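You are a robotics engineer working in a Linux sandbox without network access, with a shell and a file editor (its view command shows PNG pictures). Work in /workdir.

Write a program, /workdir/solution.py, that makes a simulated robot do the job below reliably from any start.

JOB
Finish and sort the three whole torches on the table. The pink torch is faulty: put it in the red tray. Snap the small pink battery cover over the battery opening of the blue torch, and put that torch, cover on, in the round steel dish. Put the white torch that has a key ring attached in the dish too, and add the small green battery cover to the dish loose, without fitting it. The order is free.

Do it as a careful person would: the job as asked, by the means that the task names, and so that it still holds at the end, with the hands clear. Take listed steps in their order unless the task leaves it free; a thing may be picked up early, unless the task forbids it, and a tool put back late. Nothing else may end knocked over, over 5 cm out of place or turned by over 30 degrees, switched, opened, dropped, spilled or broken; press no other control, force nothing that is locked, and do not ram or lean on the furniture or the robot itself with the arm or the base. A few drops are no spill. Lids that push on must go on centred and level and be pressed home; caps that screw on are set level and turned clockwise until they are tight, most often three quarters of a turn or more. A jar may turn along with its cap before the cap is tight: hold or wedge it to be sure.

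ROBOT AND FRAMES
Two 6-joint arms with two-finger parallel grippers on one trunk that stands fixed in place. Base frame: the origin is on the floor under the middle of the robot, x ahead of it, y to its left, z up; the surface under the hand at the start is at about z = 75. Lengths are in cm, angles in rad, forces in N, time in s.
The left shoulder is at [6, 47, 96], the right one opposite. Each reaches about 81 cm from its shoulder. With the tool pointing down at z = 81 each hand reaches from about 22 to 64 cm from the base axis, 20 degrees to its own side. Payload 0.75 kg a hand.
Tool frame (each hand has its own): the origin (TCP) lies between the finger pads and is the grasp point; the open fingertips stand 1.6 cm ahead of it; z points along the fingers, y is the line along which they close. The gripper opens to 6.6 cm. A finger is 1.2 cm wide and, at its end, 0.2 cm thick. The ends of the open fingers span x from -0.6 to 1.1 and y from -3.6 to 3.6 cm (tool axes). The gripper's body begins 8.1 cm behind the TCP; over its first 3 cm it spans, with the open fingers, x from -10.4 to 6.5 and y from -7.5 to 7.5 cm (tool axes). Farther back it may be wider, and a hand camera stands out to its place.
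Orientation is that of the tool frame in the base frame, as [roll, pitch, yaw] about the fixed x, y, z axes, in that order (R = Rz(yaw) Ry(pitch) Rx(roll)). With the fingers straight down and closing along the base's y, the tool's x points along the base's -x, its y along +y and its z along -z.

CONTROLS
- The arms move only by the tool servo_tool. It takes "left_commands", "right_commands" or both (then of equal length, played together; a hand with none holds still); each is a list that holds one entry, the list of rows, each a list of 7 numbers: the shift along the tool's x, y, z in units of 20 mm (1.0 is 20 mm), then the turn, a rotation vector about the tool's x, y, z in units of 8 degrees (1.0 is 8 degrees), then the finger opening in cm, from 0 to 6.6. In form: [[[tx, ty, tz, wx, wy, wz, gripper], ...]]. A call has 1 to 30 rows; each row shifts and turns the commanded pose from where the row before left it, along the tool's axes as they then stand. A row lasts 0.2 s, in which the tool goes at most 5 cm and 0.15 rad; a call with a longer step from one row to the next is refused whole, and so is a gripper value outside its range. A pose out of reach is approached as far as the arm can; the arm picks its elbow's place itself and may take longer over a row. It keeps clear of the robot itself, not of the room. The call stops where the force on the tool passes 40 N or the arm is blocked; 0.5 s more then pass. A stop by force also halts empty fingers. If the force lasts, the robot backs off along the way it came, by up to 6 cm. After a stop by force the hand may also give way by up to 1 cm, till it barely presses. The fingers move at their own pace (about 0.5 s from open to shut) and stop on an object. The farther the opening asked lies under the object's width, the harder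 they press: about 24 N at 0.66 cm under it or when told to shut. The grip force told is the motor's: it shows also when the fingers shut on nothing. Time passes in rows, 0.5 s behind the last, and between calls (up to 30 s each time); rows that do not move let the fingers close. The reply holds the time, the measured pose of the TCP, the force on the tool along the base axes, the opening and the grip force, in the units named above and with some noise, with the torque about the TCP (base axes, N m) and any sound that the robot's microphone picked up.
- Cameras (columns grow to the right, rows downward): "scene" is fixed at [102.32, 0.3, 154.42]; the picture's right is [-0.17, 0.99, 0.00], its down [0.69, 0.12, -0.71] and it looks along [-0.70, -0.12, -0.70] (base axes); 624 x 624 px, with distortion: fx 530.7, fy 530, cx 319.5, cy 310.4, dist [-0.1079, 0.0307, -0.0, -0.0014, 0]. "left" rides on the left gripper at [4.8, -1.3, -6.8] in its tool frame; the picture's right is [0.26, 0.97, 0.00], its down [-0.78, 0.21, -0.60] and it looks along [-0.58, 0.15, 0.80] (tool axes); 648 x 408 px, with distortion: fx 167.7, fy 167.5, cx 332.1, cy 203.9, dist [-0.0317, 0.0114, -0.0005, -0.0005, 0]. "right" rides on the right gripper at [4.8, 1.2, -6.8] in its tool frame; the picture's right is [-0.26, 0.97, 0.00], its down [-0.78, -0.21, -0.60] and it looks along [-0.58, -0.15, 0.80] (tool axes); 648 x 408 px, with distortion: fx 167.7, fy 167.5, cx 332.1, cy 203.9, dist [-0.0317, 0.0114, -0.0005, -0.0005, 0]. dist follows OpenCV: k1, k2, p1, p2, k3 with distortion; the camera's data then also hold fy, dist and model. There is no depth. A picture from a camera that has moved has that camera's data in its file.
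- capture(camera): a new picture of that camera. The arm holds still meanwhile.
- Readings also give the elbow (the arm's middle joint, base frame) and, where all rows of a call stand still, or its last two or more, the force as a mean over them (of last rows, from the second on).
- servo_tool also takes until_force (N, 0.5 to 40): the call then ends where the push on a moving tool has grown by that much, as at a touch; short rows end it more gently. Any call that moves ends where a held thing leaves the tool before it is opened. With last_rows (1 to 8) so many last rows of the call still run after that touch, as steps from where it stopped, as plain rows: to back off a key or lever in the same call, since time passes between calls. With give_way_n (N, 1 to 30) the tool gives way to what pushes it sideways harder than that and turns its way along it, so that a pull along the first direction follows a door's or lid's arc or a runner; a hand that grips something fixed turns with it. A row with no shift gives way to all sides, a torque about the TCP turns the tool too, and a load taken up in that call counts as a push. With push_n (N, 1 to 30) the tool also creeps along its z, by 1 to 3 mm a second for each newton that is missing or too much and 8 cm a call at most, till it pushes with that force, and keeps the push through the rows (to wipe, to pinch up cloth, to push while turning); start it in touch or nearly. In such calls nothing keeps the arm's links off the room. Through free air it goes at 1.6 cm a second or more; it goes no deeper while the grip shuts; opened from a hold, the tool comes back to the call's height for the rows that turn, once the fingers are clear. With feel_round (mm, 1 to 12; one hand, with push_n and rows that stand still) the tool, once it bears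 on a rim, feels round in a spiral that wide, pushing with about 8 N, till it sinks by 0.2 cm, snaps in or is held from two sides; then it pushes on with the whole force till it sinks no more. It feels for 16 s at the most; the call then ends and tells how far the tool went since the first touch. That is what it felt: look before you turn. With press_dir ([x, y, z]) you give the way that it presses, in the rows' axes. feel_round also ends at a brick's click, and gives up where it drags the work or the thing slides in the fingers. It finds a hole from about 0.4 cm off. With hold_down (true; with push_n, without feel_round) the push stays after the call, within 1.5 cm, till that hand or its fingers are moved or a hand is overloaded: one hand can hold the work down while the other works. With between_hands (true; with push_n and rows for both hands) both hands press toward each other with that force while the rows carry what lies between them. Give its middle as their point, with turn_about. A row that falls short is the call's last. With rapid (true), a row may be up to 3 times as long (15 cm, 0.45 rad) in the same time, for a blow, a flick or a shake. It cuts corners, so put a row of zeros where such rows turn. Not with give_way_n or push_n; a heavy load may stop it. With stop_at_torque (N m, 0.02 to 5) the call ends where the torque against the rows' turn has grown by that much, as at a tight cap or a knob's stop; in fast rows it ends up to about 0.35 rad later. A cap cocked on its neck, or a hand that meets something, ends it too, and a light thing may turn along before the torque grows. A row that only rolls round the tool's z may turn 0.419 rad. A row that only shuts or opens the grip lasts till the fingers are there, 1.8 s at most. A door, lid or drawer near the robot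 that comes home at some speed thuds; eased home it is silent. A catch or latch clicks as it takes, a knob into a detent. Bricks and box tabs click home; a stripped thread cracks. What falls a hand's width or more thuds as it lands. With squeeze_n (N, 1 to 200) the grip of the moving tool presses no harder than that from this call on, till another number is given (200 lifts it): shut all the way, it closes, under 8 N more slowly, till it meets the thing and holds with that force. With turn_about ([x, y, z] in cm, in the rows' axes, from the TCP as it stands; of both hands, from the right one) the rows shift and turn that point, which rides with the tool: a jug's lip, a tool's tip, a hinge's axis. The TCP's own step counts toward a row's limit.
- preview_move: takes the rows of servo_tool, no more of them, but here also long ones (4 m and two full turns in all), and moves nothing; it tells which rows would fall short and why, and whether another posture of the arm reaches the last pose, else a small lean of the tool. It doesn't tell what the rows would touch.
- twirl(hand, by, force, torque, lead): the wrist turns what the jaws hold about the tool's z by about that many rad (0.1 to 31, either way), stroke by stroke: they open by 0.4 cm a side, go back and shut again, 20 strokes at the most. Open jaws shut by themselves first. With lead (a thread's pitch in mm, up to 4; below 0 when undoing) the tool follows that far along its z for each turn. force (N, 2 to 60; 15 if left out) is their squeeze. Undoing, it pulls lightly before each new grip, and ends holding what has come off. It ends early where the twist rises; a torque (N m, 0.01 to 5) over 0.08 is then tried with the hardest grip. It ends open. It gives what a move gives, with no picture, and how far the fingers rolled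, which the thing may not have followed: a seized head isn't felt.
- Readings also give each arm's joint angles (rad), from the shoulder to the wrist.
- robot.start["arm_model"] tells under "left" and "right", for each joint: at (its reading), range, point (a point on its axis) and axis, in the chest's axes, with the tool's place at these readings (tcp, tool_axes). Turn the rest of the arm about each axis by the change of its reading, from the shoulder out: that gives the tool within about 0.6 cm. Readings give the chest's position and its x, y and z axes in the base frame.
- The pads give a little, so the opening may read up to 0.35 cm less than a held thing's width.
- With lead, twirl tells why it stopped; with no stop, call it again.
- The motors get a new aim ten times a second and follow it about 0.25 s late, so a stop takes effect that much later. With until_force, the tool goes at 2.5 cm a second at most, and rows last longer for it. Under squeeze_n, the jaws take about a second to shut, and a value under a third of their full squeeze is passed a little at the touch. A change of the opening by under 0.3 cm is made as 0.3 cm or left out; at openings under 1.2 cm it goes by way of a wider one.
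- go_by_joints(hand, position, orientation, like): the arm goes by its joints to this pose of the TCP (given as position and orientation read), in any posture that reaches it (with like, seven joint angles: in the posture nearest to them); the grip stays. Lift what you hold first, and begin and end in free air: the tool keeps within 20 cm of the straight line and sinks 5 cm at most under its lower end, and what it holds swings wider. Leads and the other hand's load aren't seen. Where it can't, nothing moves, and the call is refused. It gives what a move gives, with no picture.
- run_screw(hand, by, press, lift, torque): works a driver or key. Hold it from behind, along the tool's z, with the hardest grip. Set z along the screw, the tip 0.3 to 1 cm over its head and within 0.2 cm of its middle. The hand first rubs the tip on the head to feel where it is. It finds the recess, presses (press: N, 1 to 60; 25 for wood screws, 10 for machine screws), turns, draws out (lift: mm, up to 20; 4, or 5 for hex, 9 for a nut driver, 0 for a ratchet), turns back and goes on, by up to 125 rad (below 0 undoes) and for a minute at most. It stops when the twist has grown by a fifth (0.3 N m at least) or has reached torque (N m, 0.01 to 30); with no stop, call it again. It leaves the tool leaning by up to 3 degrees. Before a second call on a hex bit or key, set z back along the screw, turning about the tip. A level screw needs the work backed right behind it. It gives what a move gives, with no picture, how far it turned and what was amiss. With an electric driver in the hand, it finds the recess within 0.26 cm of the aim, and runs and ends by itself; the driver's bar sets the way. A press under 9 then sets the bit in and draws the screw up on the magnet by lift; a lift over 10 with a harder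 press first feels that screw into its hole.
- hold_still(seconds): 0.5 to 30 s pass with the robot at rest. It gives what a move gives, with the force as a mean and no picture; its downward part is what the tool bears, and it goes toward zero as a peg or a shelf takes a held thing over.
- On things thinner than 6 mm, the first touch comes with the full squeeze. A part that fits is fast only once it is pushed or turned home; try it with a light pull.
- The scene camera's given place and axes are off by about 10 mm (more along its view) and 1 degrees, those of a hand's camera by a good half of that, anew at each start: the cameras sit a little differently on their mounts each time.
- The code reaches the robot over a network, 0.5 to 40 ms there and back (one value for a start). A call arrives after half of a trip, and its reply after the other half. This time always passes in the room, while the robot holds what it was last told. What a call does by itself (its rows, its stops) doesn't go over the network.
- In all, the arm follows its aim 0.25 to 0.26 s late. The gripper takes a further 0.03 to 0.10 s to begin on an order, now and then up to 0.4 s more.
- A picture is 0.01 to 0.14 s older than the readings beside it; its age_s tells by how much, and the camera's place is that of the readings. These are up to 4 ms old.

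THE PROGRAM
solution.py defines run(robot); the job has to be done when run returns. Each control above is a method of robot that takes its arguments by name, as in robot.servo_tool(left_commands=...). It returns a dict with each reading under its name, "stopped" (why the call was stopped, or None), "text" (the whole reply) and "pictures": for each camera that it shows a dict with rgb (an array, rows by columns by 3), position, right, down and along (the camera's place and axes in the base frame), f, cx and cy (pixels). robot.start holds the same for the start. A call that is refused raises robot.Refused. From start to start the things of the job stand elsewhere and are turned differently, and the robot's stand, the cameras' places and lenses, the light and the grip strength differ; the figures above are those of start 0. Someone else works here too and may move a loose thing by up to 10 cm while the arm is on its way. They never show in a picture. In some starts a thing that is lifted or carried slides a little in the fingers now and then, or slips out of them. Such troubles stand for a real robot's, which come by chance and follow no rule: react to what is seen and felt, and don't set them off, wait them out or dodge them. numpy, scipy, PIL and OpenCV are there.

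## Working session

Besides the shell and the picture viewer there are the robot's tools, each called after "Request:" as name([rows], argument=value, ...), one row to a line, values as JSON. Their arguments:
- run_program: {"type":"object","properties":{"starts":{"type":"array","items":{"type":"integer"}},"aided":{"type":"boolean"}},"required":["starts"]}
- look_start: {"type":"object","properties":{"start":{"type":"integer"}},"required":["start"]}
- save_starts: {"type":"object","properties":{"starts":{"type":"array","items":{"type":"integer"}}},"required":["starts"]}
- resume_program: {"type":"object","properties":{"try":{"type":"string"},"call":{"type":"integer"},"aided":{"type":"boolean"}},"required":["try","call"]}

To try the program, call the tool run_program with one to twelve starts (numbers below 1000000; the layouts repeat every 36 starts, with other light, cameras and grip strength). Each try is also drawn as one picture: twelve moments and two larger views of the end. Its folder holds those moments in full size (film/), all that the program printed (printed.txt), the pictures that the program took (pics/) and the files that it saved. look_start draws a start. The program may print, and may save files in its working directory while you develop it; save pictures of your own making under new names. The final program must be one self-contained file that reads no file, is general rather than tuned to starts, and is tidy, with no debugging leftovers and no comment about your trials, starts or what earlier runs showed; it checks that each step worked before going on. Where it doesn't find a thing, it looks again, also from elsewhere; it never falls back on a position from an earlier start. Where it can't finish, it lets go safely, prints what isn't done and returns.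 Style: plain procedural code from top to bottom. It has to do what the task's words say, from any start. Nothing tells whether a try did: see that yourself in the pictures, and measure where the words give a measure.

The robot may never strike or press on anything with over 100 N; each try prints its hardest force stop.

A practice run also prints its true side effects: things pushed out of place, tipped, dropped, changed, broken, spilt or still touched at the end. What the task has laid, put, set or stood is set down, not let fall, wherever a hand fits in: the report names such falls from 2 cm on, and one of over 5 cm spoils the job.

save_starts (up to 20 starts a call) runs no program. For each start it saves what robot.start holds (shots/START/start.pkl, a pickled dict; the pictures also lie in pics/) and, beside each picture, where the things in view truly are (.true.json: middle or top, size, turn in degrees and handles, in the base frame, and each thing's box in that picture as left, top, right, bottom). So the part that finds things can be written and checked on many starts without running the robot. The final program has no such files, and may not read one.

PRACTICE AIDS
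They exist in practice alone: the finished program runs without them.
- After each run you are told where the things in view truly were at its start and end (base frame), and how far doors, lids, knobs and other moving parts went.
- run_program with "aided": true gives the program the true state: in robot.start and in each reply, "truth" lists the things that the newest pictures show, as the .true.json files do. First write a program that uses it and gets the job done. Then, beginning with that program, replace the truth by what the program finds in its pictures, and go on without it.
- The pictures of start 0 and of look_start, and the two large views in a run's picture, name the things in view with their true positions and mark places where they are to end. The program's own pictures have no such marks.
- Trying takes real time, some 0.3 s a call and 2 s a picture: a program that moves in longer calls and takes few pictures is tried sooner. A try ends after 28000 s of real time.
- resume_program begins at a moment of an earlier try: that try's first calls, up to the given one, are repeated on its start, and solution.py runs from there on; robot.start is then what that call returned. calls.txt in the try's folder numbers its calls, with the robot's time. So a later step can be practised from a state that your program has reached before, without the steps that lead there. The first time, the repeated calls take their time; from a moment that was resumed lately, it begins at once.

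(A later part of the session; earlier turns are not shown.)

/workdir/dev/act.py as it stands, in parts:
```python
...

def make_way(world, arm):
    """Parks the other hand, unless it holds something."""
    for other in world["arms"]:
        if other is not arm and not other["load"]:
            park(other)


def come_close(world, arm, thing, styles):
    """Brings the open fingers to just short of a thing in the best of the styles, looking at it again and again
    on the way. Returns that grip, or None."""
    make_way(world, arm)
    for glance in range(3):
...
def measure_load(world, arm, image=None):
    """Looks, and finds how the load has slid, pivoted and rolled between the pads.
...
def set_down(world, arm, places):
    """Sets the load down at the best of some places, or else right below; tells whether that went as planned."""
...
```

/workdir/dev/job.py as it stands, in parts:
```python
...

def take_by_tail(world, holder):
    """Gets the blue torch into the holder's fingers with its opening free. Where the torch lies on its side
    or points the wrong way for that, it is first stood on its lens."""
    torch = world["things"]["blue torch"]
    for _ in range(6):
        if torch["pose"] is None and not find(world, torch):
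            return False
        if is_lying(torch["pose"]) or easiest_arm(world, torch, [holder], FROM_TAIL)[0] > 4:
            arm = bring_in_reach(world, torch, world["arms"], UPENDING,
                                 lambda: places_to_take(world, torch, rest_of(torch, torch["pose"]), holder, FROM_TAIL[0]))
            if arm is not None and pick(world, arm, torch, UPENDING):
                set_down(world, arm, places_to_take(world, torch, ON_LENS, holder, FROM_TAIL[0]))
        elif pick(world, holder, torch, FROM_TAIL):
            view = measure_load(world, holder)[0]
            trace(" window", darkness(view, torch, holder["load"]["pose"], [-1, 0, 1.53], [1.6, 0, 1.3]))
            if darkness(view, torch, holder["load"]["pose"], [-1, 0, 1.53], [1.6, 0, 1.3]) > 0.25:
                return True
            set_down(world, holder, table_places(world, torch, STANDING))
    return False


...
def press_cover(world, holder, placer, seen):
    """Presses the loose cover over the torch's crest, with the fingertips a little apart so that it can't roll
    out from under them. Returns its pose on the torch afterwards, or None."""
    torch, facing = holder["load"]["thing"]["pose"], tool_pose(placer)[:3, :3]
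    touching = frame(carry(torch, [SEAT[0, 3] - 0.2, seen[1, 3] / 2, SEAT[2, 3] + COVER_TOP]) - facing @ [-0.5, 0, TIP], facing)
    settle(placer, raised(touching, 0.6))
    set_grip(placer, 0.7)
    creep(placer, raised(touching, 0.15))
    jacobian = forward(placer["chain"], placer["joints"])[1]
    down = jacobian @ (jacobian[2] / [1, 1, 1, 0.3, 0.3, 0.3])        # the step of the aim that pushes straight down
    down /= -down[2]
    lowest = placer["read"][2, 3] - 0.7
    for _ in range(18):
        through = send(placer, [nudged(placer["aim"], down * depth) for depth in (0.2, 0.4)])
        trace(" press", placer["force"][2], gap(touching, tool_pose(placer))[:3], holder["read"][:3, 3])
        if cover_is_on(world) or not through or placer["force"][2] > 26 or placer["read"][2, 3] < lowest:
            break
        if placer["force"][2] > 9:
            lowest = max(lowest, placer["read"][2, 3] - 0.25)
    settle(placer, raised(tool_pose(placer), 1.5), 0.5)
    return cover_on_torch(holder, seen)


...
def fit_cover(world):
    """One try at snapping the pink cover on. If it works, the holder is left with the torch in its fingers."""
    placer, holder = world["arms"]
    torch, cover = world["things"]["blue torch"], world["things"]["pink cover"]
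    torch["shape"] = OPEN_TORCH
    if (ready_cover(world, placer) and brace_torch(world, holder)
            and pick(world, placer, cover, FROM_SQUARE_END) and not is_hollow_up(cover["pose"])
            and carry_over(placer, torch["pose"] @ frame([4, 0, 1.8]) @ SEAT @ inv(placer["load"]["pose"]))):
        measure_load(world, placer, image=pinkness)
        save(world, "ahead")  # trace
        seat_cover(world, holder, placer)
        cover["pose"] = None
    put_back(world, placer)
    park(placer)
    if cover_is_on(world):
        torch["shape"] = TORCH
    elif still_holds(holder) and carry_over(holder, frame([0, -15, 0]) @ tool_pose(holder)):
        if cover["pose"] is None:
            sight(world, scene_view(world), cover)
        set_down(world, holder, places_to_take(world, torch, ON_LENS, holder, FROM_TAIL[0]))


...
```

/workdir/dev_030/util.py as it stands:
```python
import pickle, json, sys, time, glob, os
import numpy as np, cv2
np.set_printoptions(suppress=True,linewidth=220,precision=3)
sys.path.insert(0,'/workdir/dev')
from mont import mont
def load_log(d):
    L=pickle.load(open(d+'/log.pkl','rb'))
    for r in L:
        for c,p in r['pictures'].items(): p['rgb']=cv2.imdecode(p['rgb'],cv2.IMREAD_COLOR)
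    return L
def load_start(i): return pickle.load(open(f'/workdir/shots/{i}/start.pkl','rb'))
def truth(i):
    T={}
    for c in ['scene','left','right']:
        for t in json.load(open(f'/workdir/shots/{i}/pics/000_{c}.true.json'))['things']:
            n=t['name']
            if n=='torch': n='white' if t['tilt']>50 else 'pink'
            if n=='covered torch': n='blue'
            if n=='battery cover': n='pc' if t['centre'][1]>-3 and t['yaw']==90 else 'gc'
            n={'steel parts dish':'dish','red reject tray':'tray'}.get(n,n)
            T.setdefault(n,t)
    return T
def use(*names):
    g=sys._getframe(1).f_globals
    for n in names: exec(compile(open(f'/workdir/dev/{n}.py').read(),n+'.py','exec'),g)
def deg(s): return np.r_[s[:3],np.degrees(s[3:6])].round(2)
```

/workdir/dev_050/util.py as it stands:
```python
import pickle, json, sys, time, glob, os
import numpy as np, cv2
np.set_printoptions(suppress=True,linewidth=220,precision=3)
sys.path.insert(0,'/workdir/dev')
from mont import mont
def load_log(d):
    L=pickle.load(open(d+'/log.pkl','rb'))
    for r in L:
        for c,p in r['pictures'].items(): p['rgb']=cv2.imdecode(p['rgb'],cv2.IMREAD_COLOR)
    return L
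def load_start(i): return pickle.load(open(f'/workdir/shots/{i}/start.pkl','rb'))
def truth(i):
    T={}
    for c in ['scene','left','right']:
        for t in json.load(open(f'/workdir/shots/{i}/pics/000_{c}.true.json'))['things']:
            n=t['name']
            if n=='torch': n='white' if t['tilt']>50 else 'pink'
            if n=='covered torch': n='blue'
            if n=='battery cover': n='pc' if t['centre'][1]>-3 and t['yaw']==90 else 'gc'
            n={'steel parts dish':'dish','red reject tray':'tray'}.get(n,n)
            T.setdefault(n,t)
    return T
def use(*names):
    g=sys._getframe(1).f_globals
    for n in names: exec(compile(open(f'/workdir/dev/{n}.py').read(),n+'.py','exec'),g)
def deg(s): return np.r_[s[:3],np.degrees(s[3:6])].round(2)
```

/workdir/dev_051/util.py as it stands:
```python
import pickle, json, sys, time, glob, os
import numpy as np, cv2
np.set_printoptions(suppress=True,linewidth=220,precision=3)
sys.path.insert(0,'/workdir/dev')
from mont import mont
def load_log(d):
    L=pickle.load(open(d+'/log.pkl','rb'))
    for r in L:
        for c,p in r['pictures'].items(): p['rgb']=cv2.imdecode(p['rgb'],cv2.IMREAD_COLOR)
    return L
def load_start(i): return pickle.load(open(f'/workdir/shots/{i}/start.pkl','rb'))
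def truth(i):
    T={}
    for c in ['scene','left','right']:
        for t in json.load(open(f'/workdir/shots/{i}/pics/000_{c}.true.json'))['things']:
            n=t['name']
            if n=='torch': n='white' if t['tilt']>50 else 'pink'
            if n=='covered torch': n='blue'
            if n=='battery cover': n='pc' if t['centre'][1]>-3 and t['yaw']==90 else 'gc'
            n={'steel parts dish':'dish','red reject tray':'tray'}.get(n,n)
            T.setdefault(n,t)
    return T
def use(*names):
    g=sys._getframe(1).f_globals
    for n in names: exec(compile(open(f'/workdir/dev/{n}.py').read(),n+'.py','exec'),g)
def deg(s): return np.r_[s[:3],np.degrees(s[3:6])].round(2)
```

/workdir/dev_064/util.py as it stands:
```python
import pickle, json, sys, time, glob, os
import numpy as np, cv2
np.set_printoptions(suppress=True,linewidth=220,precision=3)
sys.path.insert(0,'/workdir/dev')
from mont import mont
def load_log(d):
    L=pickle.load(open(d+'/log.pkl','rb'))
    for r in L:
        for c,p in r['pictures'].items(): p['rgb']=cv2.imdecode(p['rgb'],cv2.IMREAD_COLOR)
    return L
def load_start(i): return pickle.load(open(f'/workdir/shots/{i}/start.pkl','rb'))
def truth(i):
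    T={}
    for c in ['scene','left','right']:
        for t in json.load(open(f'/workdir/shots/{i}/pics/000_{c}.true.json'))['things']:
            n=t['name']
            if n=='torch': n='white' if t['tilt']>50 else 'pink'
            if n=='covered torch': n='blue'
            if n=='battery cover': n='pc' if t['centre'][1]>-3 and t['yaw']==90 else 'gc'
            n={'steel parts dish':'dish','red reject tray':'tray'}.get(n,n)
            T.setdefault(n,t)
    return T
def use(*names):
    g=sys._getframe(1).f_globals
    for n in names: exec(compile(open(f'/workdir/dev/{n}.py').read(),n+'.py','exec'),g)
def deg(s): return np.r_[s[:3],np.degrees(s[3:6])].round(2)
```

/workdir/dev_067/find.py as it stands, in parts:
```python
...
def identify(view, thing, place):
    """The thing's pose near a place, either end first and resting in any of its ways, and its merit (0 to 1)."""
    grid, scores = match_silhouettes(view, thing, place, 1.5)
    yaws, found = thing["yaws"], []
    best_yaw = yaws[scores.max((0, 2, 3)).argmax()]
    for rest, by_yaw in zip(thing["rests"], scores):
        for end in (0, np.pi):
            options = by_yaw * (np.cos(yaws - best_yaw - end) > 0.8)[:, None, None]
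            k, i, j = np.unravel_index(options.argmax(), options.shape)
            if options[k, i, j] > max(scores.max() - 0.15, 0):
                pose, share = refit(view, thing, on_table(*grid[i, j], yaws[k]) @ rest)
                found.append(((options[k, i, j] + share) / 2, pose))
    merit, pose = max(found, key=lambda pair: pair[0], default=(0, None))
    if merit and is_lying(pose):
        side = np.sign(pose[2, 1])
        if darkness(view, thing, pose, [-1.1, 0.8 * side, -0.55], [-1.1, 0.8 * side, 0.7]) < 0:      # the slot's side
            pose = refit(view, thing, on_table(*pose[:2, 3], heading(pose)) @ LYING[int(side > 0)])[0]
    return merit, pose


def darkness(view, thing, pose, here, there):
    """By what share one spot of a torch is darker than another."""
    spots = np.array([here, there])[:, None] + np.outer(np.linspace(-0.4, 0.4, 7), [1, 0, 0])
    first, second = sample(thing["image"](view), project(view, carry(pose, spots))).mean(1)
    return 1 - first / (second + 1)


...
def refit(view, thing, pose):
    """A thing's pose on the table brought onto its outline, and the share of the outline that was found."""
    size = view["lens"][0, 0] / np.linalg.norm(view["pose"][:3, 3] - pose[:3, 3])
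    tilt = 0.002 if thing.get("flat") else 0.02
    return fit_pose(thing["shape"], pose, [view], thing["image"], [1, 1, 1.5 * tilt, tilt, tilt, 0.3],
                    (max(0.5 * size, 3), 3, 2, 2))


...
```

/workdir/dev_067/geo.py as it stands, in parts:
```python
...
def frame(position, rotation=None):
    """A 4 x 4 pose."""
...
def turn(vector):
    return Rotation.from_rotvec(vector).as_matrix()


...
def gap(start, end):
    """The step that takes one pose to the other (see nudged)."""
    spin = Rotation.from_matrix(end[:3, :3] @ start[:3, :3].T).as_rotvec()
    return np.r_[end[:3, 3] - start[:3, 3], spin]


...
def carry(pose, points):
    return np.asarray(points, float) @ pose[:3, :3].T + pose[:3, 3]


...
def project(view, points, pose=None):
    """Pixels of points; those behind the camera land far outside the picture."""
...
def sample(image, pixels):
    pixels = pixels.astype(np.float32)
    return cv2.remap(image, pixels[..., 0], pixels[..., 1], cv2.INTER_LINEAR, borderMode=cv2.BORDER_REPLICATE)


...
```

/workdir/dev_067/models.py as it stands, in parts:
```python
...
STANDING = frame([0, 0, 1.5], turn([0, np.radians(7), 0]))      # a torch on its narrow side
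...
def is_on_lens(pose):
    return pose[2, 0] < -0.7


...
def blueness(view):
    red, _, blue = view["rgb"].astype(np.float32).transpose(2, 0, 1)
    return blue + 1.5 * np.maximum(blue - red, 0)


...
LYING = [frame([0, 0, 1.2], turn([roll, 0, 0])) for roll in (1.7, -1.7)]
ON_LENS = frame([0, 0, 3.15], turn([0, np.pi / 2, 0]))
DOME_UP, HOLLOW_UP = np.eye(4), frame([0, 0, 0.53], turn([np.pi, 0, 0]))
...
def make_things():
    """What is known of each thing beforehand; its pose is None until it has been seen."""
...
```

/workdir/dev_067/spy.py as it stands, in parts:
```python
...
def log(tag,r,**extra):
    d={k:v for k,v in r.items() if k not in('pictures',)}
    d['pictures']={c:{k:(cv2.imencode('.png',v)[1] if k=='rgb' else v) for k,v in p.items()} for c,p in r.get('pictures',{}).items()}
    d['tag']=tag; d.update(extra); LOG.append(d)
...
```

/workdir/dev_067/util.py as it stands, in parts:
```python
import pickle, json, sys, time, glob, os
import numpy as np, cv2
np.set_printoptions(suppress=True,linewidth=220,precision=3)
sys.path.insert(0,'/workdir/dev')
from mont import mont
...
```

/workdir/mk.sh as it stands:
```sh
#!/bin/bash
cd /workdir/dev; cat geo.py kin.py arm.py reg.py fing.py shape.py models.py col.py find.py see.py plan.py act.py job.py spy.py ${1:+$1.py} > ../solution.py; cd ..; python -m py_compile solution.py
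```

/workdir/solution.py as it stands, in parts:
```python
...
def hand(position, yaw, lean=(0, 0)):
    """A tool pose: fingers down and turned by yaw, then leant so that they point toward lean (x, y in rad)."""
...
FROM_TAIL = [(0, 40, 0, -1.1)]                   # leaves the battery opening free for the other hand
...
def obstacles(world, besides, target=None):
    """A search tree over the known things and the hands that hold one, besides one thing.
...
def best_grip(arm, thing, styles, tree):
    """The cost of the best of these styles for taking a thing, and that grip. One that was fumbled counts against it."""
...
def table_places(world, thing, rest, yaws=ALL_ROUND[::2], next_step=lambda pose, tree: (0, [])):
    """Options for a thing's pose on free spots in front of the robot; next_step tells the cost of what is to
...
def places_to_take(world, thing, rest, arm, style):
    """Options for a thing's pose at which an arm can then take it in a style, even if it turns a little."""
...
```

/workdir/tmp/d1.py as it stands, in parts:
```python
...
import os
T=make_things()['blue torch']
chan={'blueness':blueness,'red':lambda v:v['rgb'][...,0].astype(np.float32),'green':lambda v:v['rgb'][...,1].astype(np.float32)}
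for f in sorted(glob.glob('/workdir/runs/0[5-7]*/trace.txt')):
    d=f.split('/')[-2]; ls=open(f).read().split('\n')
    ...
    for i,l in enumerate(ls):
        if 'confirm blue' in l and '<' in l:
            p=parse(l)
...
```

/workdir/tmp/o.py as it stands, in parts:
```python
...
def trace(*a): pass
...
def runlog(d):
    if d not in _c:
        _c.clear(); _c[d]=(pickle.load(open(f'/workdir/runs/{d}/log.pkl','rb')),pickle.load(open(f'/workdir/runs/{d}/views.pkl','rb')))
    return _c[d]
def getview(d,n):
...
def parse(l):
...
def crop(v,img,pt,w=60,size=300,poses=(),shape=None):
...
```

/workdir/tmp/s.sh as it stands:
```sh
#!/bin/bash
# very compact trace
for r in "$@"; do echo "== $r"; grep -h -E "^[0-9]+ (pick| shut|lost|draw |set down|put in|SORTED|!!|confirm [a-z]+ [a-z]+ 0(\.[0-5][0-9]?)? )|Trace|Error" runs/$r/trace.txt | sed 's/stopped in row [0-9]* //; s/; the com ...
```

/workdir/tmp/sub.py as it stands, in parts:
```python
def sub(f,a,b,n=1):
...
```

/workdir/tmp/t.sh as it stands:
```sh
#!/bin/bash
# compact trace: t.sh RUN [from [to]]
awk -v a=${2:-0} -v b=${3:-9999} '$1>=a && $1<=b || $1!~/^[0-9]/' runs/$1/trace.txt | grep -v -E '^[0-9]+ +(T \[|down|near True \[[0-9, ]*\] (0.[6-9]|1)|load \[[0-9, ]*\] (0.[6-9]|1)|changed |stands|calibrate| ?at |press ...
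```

```bash
cd /workdir/tmp; cat > d2.py <<'E'
from o import *
import os
T=make_things()['blue torch']
chan={'blueness':blueness,'red':lambda v:v['rgb'][...,0].astype(np.float32)}
for f in sorted(glob.glob('/workdir/runs/0[5-7]*/trace.txt')):
    d=f.split('/')[-2]; ls=open(f).read().split('\n')
    if not os.path.exists(f.replace('trace.txt','views.pkl')) or d<'055' or d[:3] in('057','058','059','060','061','062','063','066','068','069'): continue
    out=[]
    for i,l in enumerate(ls):
        if 'confirm blue' in l and '<' in l and len(out)<4:
            p=parse(l)
            if is_on_lens(p):
                n=int(l.split()[0])
                try: v=getview(d,n)
                except Exception: continue
                w=next((x.split()[-1][:4] for x in ls[i:] if ' window' in x),None)
                r=[refit(v,T,p@frame([0,0,0],turn([a,0,0]))) for a in np.arange(8)*np.pi/4]
                out.append(1)
                print(d,n,[(round(float(s),2),int(np.degrees(gap(p,q)[5]))) for q,s in r],'window',w)
E
python d2.py 2>&1 | cut -c1-200; cd ..; grep -h " window" runs/0[5-7]*/trace.txt | awk '{printf "%.2f\n",$3}' | sort -n | tr '\n' ' '
```

```text
055_start11 141 [(0.99, 0), (0.79, -10), (0.54, -34), (1.0, -172), (0.99, -175), (0.96, 164), (0.79, 155), (0.62, 18)] window 0.78
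055_start16 135 [(0.99, 0), (0.99, -1), (0.59, -53), (1.0, -179), (1.0, 177), (0.98, 173), (0.95, 165), (0.61, 20)] window 0.52
055_start16 194 [(1.0, 0), (0.99, -2), (0.71, -15), (0.99, -175), (1.0, -178), (0.94, 170), (0.87, 164), (0.92, 7)] window 0.59
055_start16 242 [(0.99, 0), (0.97, -2), (0.6, -26), (0.99, -175), (0.99, -179), (0.96, 171), (0.87, 165), (0.99, 0)] window 0.59
055_start16 290 [(1.0, 0), (1.0, 0), (0.73, -14), (1.0, -175), (1.0, -179), (0.96, 172), (0.91, 166), (1.0, 0)] window 0.59
055_start17 139 [(1.0, 0), (0.75, -16), (0.49, -57), (1.0, -179), (0.99, 178), (1.0, 177), (0.92, 166), (0.89, 6)] window 0.73
055_start19 146 [(1.0, 0), (0.76, -8), (0.88, -169), (0.99, -179), (1.0, 178), (0.99, 177), (0.61, 25), (1.0, 0)] window 0.69
055_start19 148 [(0.99, 0), (0.97, -4), (0.61, -17), (0.98, -178), (0.99, -179), (0.95, 175), (0.86, 165), (0.6, 21)] window 0.69
055_start19 206 [(0.49, -41), (0.47, -45), (0.48, -49), (0.33, -102), (0.47, 140), (0.44, 134), (0.46, 130), (0.27, 31)] window 0.50
055_start19 227 [(0.97, 0), (0.96, -2), (0.38, -64), (0.89, -173), (0.96, -178), (0.91, 172), (0.76, 162), (0.82, 7)] window 0.50
055_start20 170 [(0.25, -3), (0.3, -26), (0.31, -94), (0.29, -125), (0.31, 170), (0.36, 114), (0.33, 91), (0.32, 53)] window 0.59
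055_start20 176 [(0.1, 2), (0.1, -59), (0.07, -87), (0.15, -141), (0.1, 174), (0.09, 138), (0.13, 95), (0.15, 41)] window 0.59
055_start20 201 [(0.99, 0), (0.86, -6), (0.65, -46), (0.98, -176), (0.98, -178), (0.88, 171), (0.76, 161), (0.87, 7)] window 0.59
055_start21 387 [(0.98, 0), (0.99, 0), (0.74, -15), (0.98, -173), (0.98, 179), (0.99, 172), (0.94, 165), (0.98, 0)] window 0.67
055_start22 164 [(0.99, 0), (0.99, -1), (0.61, -46), (1.0, 179), (0.99, 178), (1.0, 178), (0.93, 168), (0.91, 4)] window 0.77
056_start16 135 [(0.99, 0), (0.99, -1), (0.59, -53), (1.0, -179), (1.0, 177), (0.98, 173), (0.95, 165), (0.61, 20)] window 0.52
067_start59 151 [(0.99, 0), (0.99, 0), (0.56, -51), (1.0, 176), (0.99, -178), (0.99, 179), (0.97, 170), (0.93, 4)] window 0.63
067_start61 174 [(0.71, 1), (0.65, -31), (0.59, -63), (0.94, -176), (0.94, -178), (0.84, 156), (0.82, 153), (0.74, 4)] window 0.23
067_start61 195 [(0.99, 0), (0.98, -2), (0.69, -152), (0.82, -164), (0.98, 179), (0.98, 178), (0.64, 58), (0.69, 15)] window 0.70
067_start61 220 [(1.0, 0), (0.99, 0), (0.53, -50), (1.0, -179), (1.0, 178), (0.99, 176), (0.9, 166), (0.65, 21)] window 0.70
067_start62 183 [(0.99, 0), (0.97, -2), (0.56, -52), (0.97, -175), (0.98, -176), (0.96, 172), (0.81, 164), (0.96, 5)] window 0.73
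067_start63 164 [(0.95, 0), (0.83, -5), (0.43, -44), (0.91, -178), (0.92, -179), (0.92, 176), (0.67, 163), (0.84, 5)] window 0.67
067_start64 165 [(0.99, 0), (0.94, -6), (0.46, -63), (0.99, -176), (0.99, -178), (0.97, 173), (0.73, 161), (0.87, 6)] window 0.72
067_start65 392 [(0.99, 0), (0.62, -23), (0.64, -22), (0.98, -179), (0.98, 179), (0.98, 177), (0.92, 169), (0.99, 0)] window 0.75
067_start66 178 [(1.0, 0), (0.85, -7), (0.51, -53), (0.98, -177), (0.99, -178), (0.84, 170), (0.82, 160), (0.97, 4)] window 0.73
067_start67 242 [(1.0, 0), (1.0, -2), (0.42, -64), (0.97, -175), (0.99, -177), (0.98, 174), (0.8, 164), (1.0, 0)] window 0.66
067_start69 171 [(0.99, 0), (0.92, -2), (0.47, -66), (0.96, -175), (0.99, -177), (0.91, 175), (0.69, 156), (0.5, 54)] window 0.72
067_start70 173 [(0.99, 0), (0.99, -2), (0.49, -59), (0.99, -177), (0.99, -178), (1.0, 176), (0.81, 166), (0.95, 5)] window 0.72
067_start71 203 [(0.98, 0), (0.97, -1), (0.81, -157), (0.88, -163), (0.98, -179), (0.98, 179), (0.68, 59), (0.88, 7)] window 0.68
067_start71 205 [(1.0, 0), (0.99, -2), (0.45, -66), (0.98, -177), (0.99, -179), (1.0, 173), (0.74, 160), (0.86, 6)] window 0.68
070_start11 149 [(1.0, 0), (0.84, -10), (0.56, -34), (0.99, -172), (0.99, -174), (0.92, 163), (0.73, 153), (0.96, 6)] window 0.77
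070_start13 186 [(0.69, 0), (0.63, -46), (0.6, -47), (0.94, -177), (0.94, -178), (0.73, 141), (0.74, 136), (0.69, 1)] window 0.03
070_start13 188 [(0.78, -5), (0.77, -7), (0.5, -43), (0.99, -170), (0.99, -174), (0.98, 173), (0.83, 162), (0.73, 9)] window 0.03
070_start13 241 [(0.7, 0), (0.55, -20), (0.66, -40), (0.98, -168), (0.98, -169), (0.82, 170), (0.69, 158), (0.72, 11)] window 0.02
070_start16 146 [(1.0, 0), (0.96, -3), (0.69, -19), (1.0, -175), (1.0, -177), (0.97, 169), (0.86, 161), (0.71, 19)] window 0.60
070_start20 175 [(0.98, 0), (0.99, -1), (0.71, -47), (0.98, -179), (0.97, 179), (0.98, 176), (0.85, 166), (0.75, 5)] window 0.64
070_start21 169 [(1.0, 0), (0.96, -4), (0.46, -63), (1.0, -175), (1.0, -177), (0.96, 171), (0.89, 163), (0.95, 6)] window 0.74
070_start8 189 [(0.9, 0), (0.9, 0), (0.42, -50), (0.92, 179), (0.91, -179), (0.89, 176), (0.85, 172), (0.86, 6)] window 0.60
070_start8 299 [(0.99, 0), (0.97, -3), (0.62, -49), (0.99, -176), (0.99, -177), (0.95, 174), (0.82, 163), (0.87, 6)] window 0.75
070_start9 163 [(0.93, 0), (0.76, -7), (0.69, -48), (0.92, -177), (0.95, -179), (0.77, 171), (0.64, 160), (0.82, 7)] window 0.63
-0.05 0.02 0.03 0.20 0.23 0.28 0.31 0.33 0.36 0.40 0.41 0.42 0.48 0.48 0.49 0.49 0.50 0.51 0.51 0.53 0.53 0.54 0.55 0.56 0.56 0.57 0.59 0.60 0.60 0.60 0.60 0.60 0.60 0.61 0.61 0.62 0.63 0.64 0.64 0.65 0.67 0.67 0.68 0.68 0.69 0.70 0.70 0.72 0.73 0.73 0.73 0.73 0.74 0.74 0.74 0.75 0.75 0.76 0.77 0.77 0.78 
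```

```bash
cd /workdir/tmp; cat > d3.py <<'E'
from o import *
import os
T=make_things()['blue torch']
chan={'blueness':blueness,'red':lambda v:v['rgb'][...,0].astype(np.float32),'green':lambda v:v['rgb'][...,1].astype(np.float32),'blue':bright_blue}
ims=[]
rows=[]
for f in sorted(glob.glob('/workdir/runs/0[5-7]*/trace.txt')):
    d=f.split('/')[-2]; ls=open(f).read().split('\n')
    if not os.path.exists(f.replace('trace.txt','views.pkl')) or d[:3] in('056','057','058','059','060','061','062','063','066','068','069'): continue
    k=0
    for i,l in enumerate(ls):
        if ' window' in l and k<3:
            k+=1
            n=int(l.split()[0])
            try: v=getview(d,n)
            except Exception: continue
            V=runlog(d)[1]['views'][n]
            if V.get('load') is None: continue
            v['pose']=V['mount']
            arm={'load':dict(pose=V['load'],thing=T,rest=STANDING,tool=np.eye(4)),'mount':V['mount']}
            import builtins
            g=measure_load.__globals__; g['look']=lambda w,a:dict(v,located=0); g['trace']=lambda *a:None
            _,share=measure_load(None,arm); p=arm['load']['pose']
            vals=[round(float(darkness(v,dict(T,image=c),p,[-1, 0, 1.53], [1.6, 0, 1.3])),2) for c in chan.values()]
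            rows.append((vals,d,n,round(share,2)))
            ims.append((vals[0],crop(v,v['rgb'],p[:3,3],170,200)))
rows.sort(key=lambda r:r[0][0])
for r in rows[:26]: print(*r)
print('min by channel of the rest',np.min([r[0] for r in rows[26:]],0))
ims.sort(key=lambda r:r[0]); cv2.imwrite('m.png',np.vstack([np.hstack([i[1] for i in ims[k:k+6]]) for k in (0,6)]))
E
python d3.py 2>&1 | cut -c1-200
```

```text
[0.02, 0.03, 0.02, 0.02] 070_start13 251 0.6
[0.03, -0.03, -0.01, 0.01] 070_start13 198 0.62
[0.23, 0.19, 0.2, 0.21] 067_start61 184 0.61
[0.33, 0.1, 0.16, 0.21] 055_start15 144 0.9
[0.38, -0.23, -0.04, 0.16] 052_start9 569 0.49
[0.48, -0.15, 0.05, 0.25] 053_start9 274 0.59
[0.49, 0.11, 0.25, 0.34] 067_start65 142 0.79
[0.5, 0.46, 0.46, 0.5] 052_start9 597 0.48
[0.5, 0.02, 0.16, 0.31] 055_start19 236 0.63
[0.51, -0.05, 0.12, 0.3] 053_start9 399 0.64
[0.51, 0.43, 0.45, 0.49] 065_start18 196 0.86
[0.53, 0.28, 0.37, 0.41] 051_start1 147 0.91
[0.53, 0.46, 0.48, 0.5] 052_start10 250 0.81
[0.53, 0.14, 0.25, 0.38] 055_start16 145 0.73
[0.54, 0.0, 0.16, 0.33] 052_start10 222 0.65
[0.56, 0.49, 0.5, 0.54] 055_start18 123 0.89
[0.56, 0.49, 0.5, 0.54] 064_start18 123 0.89
[0.58, 0.18, 0.29, 0.42] 052_start7 202 0.68
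[0.59, 0.28, 0.36, 0.47] 055_start16 203 0.66
[0.6, 0.3, 0.4, 0.49] 052_start5 172 0.81
[0.6, 0.23, 0.34, 0.46] 055_start16 253 0.66
[0.6, 0.1, 0.25, 0.41] 055_start20 209 0.86
[0.6, 0.25, 0.36, 0.47] 070_start16 157 0.69
[0.6, 0.14, 0.28, 0.43] 070_start8 199 0.81
[0.62, 0.16, 0.29, 0.45] 052_start10 152 0.71
[0.62, 0.17, 0.3, 0.45] 054_start10 78 0.79
min by channel of the rest [0.63 0.16 0.32 0.47]
```

View /workdir/tmp/m.png

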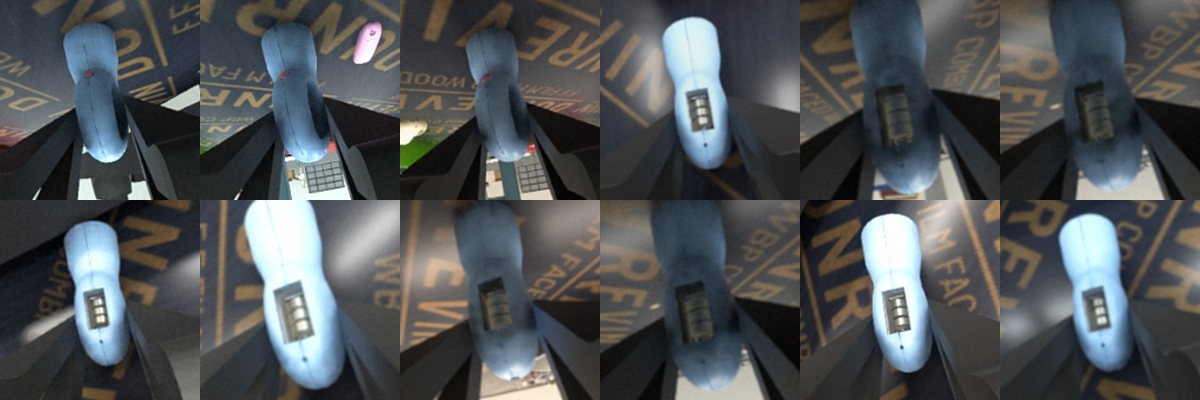

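```bash
cd /workdir/tmp; python - <<'E'
s=open('d3.py').read()
s=s.replace("vals=[round(float(darkness(v,dict(T,image=c),p,[-1, 0, 1.53], [1.6, 0, 1.3])),2) for c in chan.values()]",
"""def spot(h):
                r,g,b=sample(v['rgb'].astype(np.float32),project(v,carry(p,np.array([h])[:,None]+np.outer(np.linspace(-.4,.4,7),[1,0,0])))).mean(1)[0]; return r,g,b
            a,b_,c=spot([-1,0,1.53]),spot([1.6,0,1.3]),spot([0.5,0,1.4])
            tint=lambda x:round(float(np.log((x[2]+5)/(x[0]+5))),2)
            vals=[-tint(a),tint(b_),tint(c),round(tint(b_)-tint(a),2),round(tint(c)-tint(a),2),round(float(darkness(v,T,p,[-1, 0, 1.53], [1.6, 0, 1.3])),2)]""").replace("rows[:26]","rows[:14]").replace("rows[26:]","rows[14:]")
open('d4.py','w').write(s)
E
python d4.py 2>&1 | cut -c1-200
```

```text
[-0.51, 0.51, 0.36, 0.0, -0.15, 0.02] 070_start13 251 0.6
[-0.49, 0.53, 0.33, 0.04, -0.16, 0.03] 070_start13 198 0.62
[-0.31, 0.35, 0.25, 0.04, -0.06, 0.23] 067_start61 184 0.61
[-0.15, 0.46, 0.45, 0.31, 0.3, 0.6] 052_start5 172 0.81
[-0.13, 0.44, 0.45, 0.31, 0.32, 0.53] 055_start16 145 0.73
[-0.13, 0.44, 0.44, 0.31, 0.31, 0.59] 055_start16 203 0.66
[-0.11, 0.45, 0.44, 0.34, 0.33, 0.6] 070_start16 157 0.69
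[-0.1, 0.45, 0.45, 0.35, 0.35, 0.6] 055_start16 253 0.66
[-0.09, 0.42, 0.42, 0.33, 0.33, 0.75] 051_start3 144 0.86
[-0.09, 0.45, 0.43, 0.36, 0.34, 0.74] 055_start17 148 0.87
[-0.08, 0.42, 0.39, 0.34, 0.31, 0.58] 052_start7 202 0.68
[-0.08, 0.45, 0.42, 0.37, 0.34, 0.65] 053_start9 145 0.85
[-0.07, 0.43, 0.42, 0.36, 0.35, 0.65] 052_start9 143 0.92
[-0.07, 0.42, 0.42, 0.35, 0.35, 0.38] 052_start9 569 0.49
min by channel of the rest [-0.07  0.    0.06  0.06  0.13  0.33]
```

```bash
cd /workdir/tmp; python - <<'E'
s=open('d3.py').read()
s=s.replace("vals=[round(float(darkness(v,dict(T,image=c),p,[-1, 0, 1.53], [1.6, 0, 1.3])),2) for c in chan.values()]",
"""vals=[round(float(darkness(v,dict(T,image=lambda v:v['rgb']@np.float32([-k,0,k+1])),p,[-1, 0, 1.53], ref)),2) for k in (4,2,1.5) for ref in ([0.6,0,1.35],[1.6, 0, 1.3])]""").replace("rows[:26]","rows[:9]").replace("rows[26:]","rows[9:]")
open('d4.py','w').write(s)
E
python d4.py 2>&1 | cut -c1-200
```

```text
[-0.74, 0.02, -0.64, 0.02, -0.6, 0.02] 070_start13 251 0.6
[-0.7, 0.05, -0.59, 0.04, -0.55, 0.03] 070_start13 198 0.62
[-0.3, 0.25, -0.26, 0.24, -0.25, 0.23] 067_start61 184 0.61
[0.52, 0.62, 0.43, 0.55, 0.4, 0.53] 055_start16 145 0.73
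[0.56, 0.56, 0.44, 0.44, 0.39, 0.39] 052_start9 569 0.49
[0.56, 0.49, 0.43, 0.38, 0.38, 0.34] 055_start15 144 0.9
[0.57, 0.64, 0.45, 0.55, 0.4, 0.51] 053_start9 399 0.64
[0.59, 0.68, 0.52, 0.63, 0.49, 0.6] 052_start5 172 0.81
[0.59, 0.67, 0.52, 0.62, 0.49, 0.59] 055_start16 203 0.66
min by channel of the rest [0.6  0.6  0.46 0.53 0.41 0.49]
```

```bash
cd /workdir; cp -r dev dev_070; cd tmp; cat > ed.py <<'E'
from sub import sub
sub('act.py','''    make_way(world, arm)
    for glance in range(3):
        grip = best_grip(arm, thing, styles, obstacles(world, thing))[1]
        if grip is None:
            thing["pose"] = None
            return None
''','''    make_way(world, arm)
    grip = None
    for glance in range(3):
        begun, grip = grip, best_grip(arm, thing, styles, obstacles(world, thing))[1]
        if grip is None:
            if begun:                               # seen from close by, the thing can't be had that way
                thing["fumbles"].append((arm["side"], begun["style"]))
            else:
                thing["pose"] = None
            return None
''')
sub('find.py','''def darkness(view, thing, pose, here, there):''','''def darkness(view, image, pose, here, there):''')
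sub('find.py','''sample(thing["image"](view), project(view, carry(pose, spots))).mean(1)''','''sample(image, project(view, carry(pose, spots))).mean(1)''')
sub('find.py','''        side = np.sign(pose[2, 1])
        if darkness(view, thing, pose, [-1.1, 0.8 * side, -0.55], [-1.1, 0.8 * side, 0.7]) < 0:      # the slot's side
''','''        side, red = np.sign(pose[2, 1]), view["rgb"][..., 0].astype(np.float32)
        red = thing["image"](view) if "OLD" in globals() else red  # trace
        if darkness(view, red, pose, [-1.1, 0.8 * side, -0.55], [-1.1, 0.8 * side, 0.7]) < 0:      # the slot's side
''')
sub('job.py','''            trace(" window", darkness(view, torch, holder["load"]["pose"], [-1, 0, 1.53], [1.6, 0, 1.3]))
            if darkness(view, torch, holder["load"]["pose"], [-1, 0, 1.53], [1.6, 0, 1.3]) > 0.25:
                return True
            set_down(world, holder, table_places(world, torch, STANDING))
    return False
''','''            trace(" window", darkness(view, blueness(view), holder["load"]["pose"], [-1, 0, 1.53], [0.6, 0, 1.35]))
            if darkness(view, blueness(view), holder["load"]["pose"], [-1, 0, 1.53], [0.6, 0, 1.35]) > 0.18:
                return True
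            holder["load"]["pose"] = holder["load"]["pose"] @ UPSIDE_DOWN        # the opening isn't on this side
            set_down(world, holder, lens_places(world))
    return False
''')
sub('job.py','''set_down(world, arm, places_to_take(world, torch, ON_LENS, holder, FROM_TAIL[0]))''','''set_down(world, arm, lens_places(world))''')
sub('job.py','''set_down(world, holder, places_to_take(world, torch, ON_LENS, holder, FROM_TAIL[0]))''','''set_down(world, holder, lens_places(world))''')
sub('job.py','''def take_by_tail(''','''def lens_places(world):
    """Poses in which the torch can stand on its lens and be taken by the holder, or at worst by the other hand."""
    return [(cost + extra, needs, pose) for arm, extra in zip(world["arms"], (8, 0))
            for cost, needs, pose in places_to_take(world, world["things"]["blue torch"], ON_LENS, arm, FROM_TAIL[0])]


def take_by_tail(''')
sub('job.py','for _ in range(18):','for _ in range(26):')
sub('models.py','''ON_LENS = frame''','''UPSIDE_DOWN = frame([0, 0, 0.2], turn([np.pi, 0, 0]))           # a torch rolled over in its own place
ON_LENS = frame''')
E
python ed.py; cd ..; echo 'OLD=1' > dev/old.py; ./mk.sh old; grep -n "lens_places" solution.py
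```

```text
1538:def lens_places(world):
1555:                set_down(world, arm, lens_places(world))
1562:            set_down(world, holder, lens_places(world))
1712:        set_down(world, holder, lens_places(world))
```

Request:
run_program(starts=[13,19])

```text
start 13: the program ran to its end; ended at 658 s after 326 calls; force stops 0; side effects: none; picture: runs/071_start13/film.png
truly, at the start (base frame, cm): torch middle [41.8, -3.3, 76.5], turned -134.0 degrees; red reject tray middle [38.6, 27.9, 76.7], turned -165.0 degrees; covered torch middle [32.7, -16.1, 76.5], turned -13.0 degrees; steel parts dish middle [49.4, -14.9, 76.7], turned -90.0 degrees; battery cover middle [24.2, -30.7, 75.2], turned -31.0 degrees; torch middle [65.0, -32.9, 76.2], turned -69.0 degrees; battery cover middle [35.0, 0.0, 75.2], turned 90.0 degrees; mating upper half middle [57.0, 3.8, 75.7], turned 41.0 degrees; lower shell middle [58.5, -0.1, 75.7], turned 71.0 degrees; light module middle [58.4, -6.1, 75.7], turned -131.0 degrees; light module middle [58.1, -11.9, 75.5], turned -96.0 degrees; mating upper half middle [63.0, -0.6, 75.7], turned -166.0 degrees; light module middle [61.6, -7.7, 75.7], turned -106.0 degrees; mating upper half middle [64.9, 3.5, 75.5], turned 161.0 degrees; mating upper half middle [64.1, -3.6, 75.9], turned 112.0 degrees; light module middle [62.3, -10.5, 75.7], turned 59.0 degrees
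truly, at the end (base frame, cm): torch middle [37.7, 25.7, 76.6], turned -22.0 degrees; red reject tray middle [38.6, 27.9, 76.7], turned -165.0 degrees; covered torch middle [49.8, -16.7, 76.8], turned 53.0 degrees; steel parts dish middle [49.4, -14.9, 76.7], turned -90.0 degrees; battery cover middle [23.7, -40.5, 75.2], turned -75.0 degrees; torch middle [47.9, -14.1, 76.8], turned 37.0 degrees; press lever middle [53.9, 41.2, 100.2], turned to -0.0 degrees (shut 0.0, open 100.0); press ram middle [59.0, 37.0, 91.0], slid to -0.0 (shut 0.0, open 5.2); screw jar middle [46.0, 56.0, 78.0], turned 90.0 degrees; battery cover middle [48.8, -16.9, 78.7], turned 53.0 degrees; hair tie middle [66.7, -46.2, 81.1], turned 90.0 degrees; index card middle [51.0, -67.0, 75.1], turned 90.0 degrees; tuck box lid middle [67.0, -47.0, 80.4], turned to -0.0 degrees (shut 0.0, open 150.0); microfibre cloth middle [29.8, -76.3, 75.3], its own corners [[40.7, -86.5, 75.3], [40.2, -66.0, 75.3], [19.6, -66.5, 75.3], [20.1, -86.9, 75.4]], 100% lying open; tuck box middle [66.7, -47.0, 77.7], turned 90.0 degrees
truly, parts that move: press lever turns from 0 (shut) to 100 (open) degrees: -0 at the start, -0 to -0 on the way, -0 at the end; press ram slides from 0 (shut) to 52 (open) mm: -0 at the start, -0 to -0 on the way, -0 at the end; screwdriver direction slider slides from 0 (shut) to 7 (open) mm: 0 at the start, 0 to 0 on the way, 0 at the end; screwdriver run key slides from 0 (shut) to 2 (open) mm: -0 at the start, -0 to -0 on the way, -0 at the end; tuck box lid turns from 0 (shut) to 150 (open) degrees: -0 at the start, -0 to -0 on the way, -0 at the end; module switch slides from 0 (shut) to 0 (open) mm: -0 at the start, -0 to -0 on the way, -0 at the end; torch button slides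 from 0 (shut) to 1 (open) mm: -0 at the start, -0 to -0 on the way, -0 at the end
Not done: the green cover is not in the dish.

start 19: the program ran to its end; ended at 567 s after 288 calls; force stops 0; side effects: none; picture: runs/071_start19/film.png
truly, at the start (base frame, cm): torch middle [49.7, 20.0, 76.5], turned 142.0 degrees; red reject tray middle [32.2, 25.7, 76.7], turned -125.0 degrees; covered torch middle [29.9, 0.2, 76.5], turned -176.0 degrees; steel parts dish middle [48.4, 0.2, 76.7], turned 76.0 degrees; battery cover middle [30.1, -25.8, 75.2], turned 31.0 degrees; torch middle [69.9, -17.9, 76.2], turned -69.0 degrees; battery cover middle [40.0, 15.0, 75.2], turned 90.0 degrees; mating upper half middle [62.0, 18.8, 75.7], turned 41.0 degrees; lower shell middle [63.5, 14.9, 75.7], turned 71.0 degrees; light module middle [63.4, 8.9, 75.7], turned -131.0 degrees
truly, at the end (base frame, cm): torch middle [30.1, 24.3, 76.6], turned 127.0 degrees; red reject tray middle [32.2, 25.7, 76.7], turned -126.0 degrees; covered torch middle [50.6, 0.1, 76.6], turned 49.0 degrees; steel parts dish middle [50.1, 1.6, 76.7], turned 84.0 degrees; battery cover middle [49.9, 1.9, 75.6], turned 44.0 degrees; torch middle [49.0, 3.3, 76.7], turned 32.0 degrees; microfibre cloth middle [34.8, -61.3, 75.3], its own corners [[45.6, -71.5, 75.3], [45.1, -51.1, 75.3], [24.5, -51.5, 75.3], [25.0, -71.9, 75.4]], 100% lying open; press lever middle [58.9, 56.2, 100.2], turned to -0.0 degrees (shut 0.0, open 100.0); index card middle [56.0, -52.0, 75.1], turned 90.0 degrees; press ram middle [64.0, 52.0, 91.0], slid to -0.0 (shut 0.0, open 5.2)
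truly, parts that move: press lever turns from 0 (shut) to 100 (open) degrees: -0 at the start, -0 to -0 on the way, -0 at the end; press ram slides from 0 (shut) to 52 (open) mm: -0 at the start, -0 to -0 on the way, -0 at the end; tuck box lid turns from 0 (shut) to 150 (open) degrees: -0 at the start, -0 to -0 on the way, -0 at the end; torch button slides from 0 (shut) to 1 (open) mm: -0 at the start, -0 to -0 on the way, -0 at the end; module switch slides from 0 (shut) to 0 (open) mm: -0 at the start, -0 to -0 on the way, -0 at the end
```

```bash
cd /workdir; W=420 tmp/s.sh 071_start13 071_start19; W=150 tmp/t.sh 071_start13 52 125; grep window runs/071_start13/trace.txt
```

```text
== 071_start13
30 left pink-torch (180,15,15,2.2750000000000004) shut 2.39 PUT => True True
58 right green-cover (180,-12,0,-0.2) => False False
67 right green-cover (180,0,0,-0.2) [68 !! right hand out of reach, approached as far as the arm can: row 6 (row 6: the arm would meet the robot's body; short by 0.9 cm and 0.0 rad)] => False False
75 right green-cover (180,0,0,-0.2) [76 !! right hand out of reach, approached as far as the arm can: row 5 (row 5: the arm would meet the robot's body; short by 0.7 cm and 0.0 rad)] => False False
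84 right white-torch (0,15,15,2.475) shut 2.44 PUT => True True
109 left pink-cover (0,-12,0,-0.2)
120 right blue-torch (0,0,0,2.4) shut 2.47 SET
144 right blue-torch (0,24,0,-1.1) shut 2.16 SET
167 right blue-torch (0,40,0,-1.1) shut 2.16
190 left pink-cover (180,-24,0,-0.2) shut 1.2 [238 !! (left hand): the held thing left the tool] [238 lost pink cover 0.0] [259 !! heard: snap] PUT => True True
280 right green-cover (180,0,0,-0.2) [281 !! right hand out of reach, approached as far as the arm can: row 6 (row 6: the arm would meet the robot's body; short by 0.8 cm and 0.0 rad)] => False False
288 right green-cover (180,0,0,-0.2) [289 !! right hand out of reach, approached as far as the arm can: row 5 (row 5: the arm would meet the robot's body; short by 0.4 cm and 0.0 rad)] => False False
296 right green-cover (180,0,0,-0.2) [297 !! right hand out of reach, approached as far as the arm can: row 5 (row 5: the arm would meet the robot's body; short by 0.4 cm and 0.0 rad)] => False False
304 right green-cover (180,0,0,-0.2) [305 !! right hand out of reach, approached as far as the arm can: row 5 (row 5: the arm would meet the robot's body; short by 0.6 cm and 0.0 rad)] => False False
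312 right green-cover (180,0,0,-0.2) [313 !! right hand out of reach, approached as far as the arm can: row 5 (row 5: the arm would meet the robot's body; short by 0.7 cm and 0.0 rad)] => False False
320 right green-cover (180,0,0,-0.2) [321 !! right hand out of reach, approached as far as the arm can: row 5 (row 5: the arm would meet the robot's body; short by 0.4 cm and 0.0 rad)] => False False

== 071_start19
30 left pink-torch (0,0,0,2.4) shut 2.46 PUT => True True
55 right green-cover (180,0,0,-0.2) shut 1.2 PUT => True True
84 right white-torch (0,0,42,2.4) shut 2.42 PUT => True True
111 left pink-cover (0,0,0,-0.2)
122 left blue-torch (0,0,0,2.4) shut 2.44 SET
151 right blue-torch (0,24,0,-1.1) shut 2.14 SET
172 right blue-torch (0,40,0,-1.1) shut 2.14
198 left pink-cover (180,-24,0,-0.2) shut 1.13 [262 !! heard: snap] PUT PUT => True True

56   sight tray 0.84 <[39.73 28.52 75.  ] [ 2.  1. 14.]>
56   sight pink torch 0.83 <[38.53 26.56 76.2 ] [ 97.   0. -25.]>
56 SORTED pink torch True True
56 reach green cover 0.5 0.5
58 confirm green cover 0.92 [204] <[ 24.22 -30.36  75.  ] [  0.   0. -32.]>
58 pick right green cover (180, -12, 0, -0.2) 1.27
61  near True [242] 0.19 <[ 24.48 -30.33  75.  ] [  0.   0. -43.]>
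65   sight green cover 0.93 <[ 23.45 -40.24  75.  ] [  0.  -0. -77.]>
65 SORTED green cover False False
65 reach green cover 3.6 3.6
67 confirm green cover 0.94 [118] <[ 23.5  -40.25  75.  ] [  0.   0. -77.]>
67 pick right green cover (180, 0, 0, -0.2) 1.27
68 !! right hand out of reach, approached as far as the arm can: row 6 (row 6: the arm would meet the robot's body; short by 0.9 cm and 0.0 rad)
69  near False [141] 1.0 <[ 23.5  -40.27  75.  ] [  0.   0. -76.]>
73   sight green cover 0.93 <[ 23.45 -40.24  75.  ] [  0.  -0. -77.]>
73 SORTED green cover False False
73 reach green cover 6.1 6.1
75 confirm green cover 0.93 [116] <[ 23.51 -40.25  75.  ] [  0.   0. -77.]>
75 pick right green cover (180, 0, 0, -0.2) 1.27
76 !! right hand out of reach, approached as far as the arm can: row 5 (row 5: the arm would meet the robot's body; short by 0.7 cm and 0.0 rad)
77  near False [138] 1.0 <[ 23.5  -40.27  75.  ] [  0.   0. -76.]>
81   sight green cover 0.93 <[ 23.44 -40.24  75.  ] [  0.  -0. -77.]>
81 SORTED green cover False False
81 reach white torch 1.0 1.0
84 confirm white torch 0.87 [114] <[ 65.29 -33.38  76.21] [-97.   1. -68.]>
84 pick right white torch (0, 15, 15, 2.475) 2.78
94  shut 2.44 2.78 [ 0.19 -0.    0.    0.    0.2  -0.  ]
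94 put in white torch <[ 50.8  -13.05  78.1 ] [-170.   -9.   12.]>
106   sight dish 0.91 <[ 49.84 -14.95  75.01] [ 0.  3. -0.]>
106   sight white torch 0.63 <[ 47.83 -14.07  76.2 ] [-97.   0.  45.]> 0.61 [58.41  3.42]
106 SORTED white torch True True
106 reach pink cover 0.4 0.4
109 confirm pink cover 0.95 [190] <[35.66  0.31 75.  ] [ 0. -0. 89.]>
109 pick left pink cover (0, -12, 0, -0.2) 1.27
115  hollow 0.005
116 reach pink cover 0.8 0.4
116 reach blue torch 100.0 0.3
120 confirm blue torch 0.89 [182] <[ 32.96 -15.88  76.52] [  1.   7. -14.]>
120 pick right blue torch (0, 0, 0, 2.4) 2.6
176  window 0.650501
```

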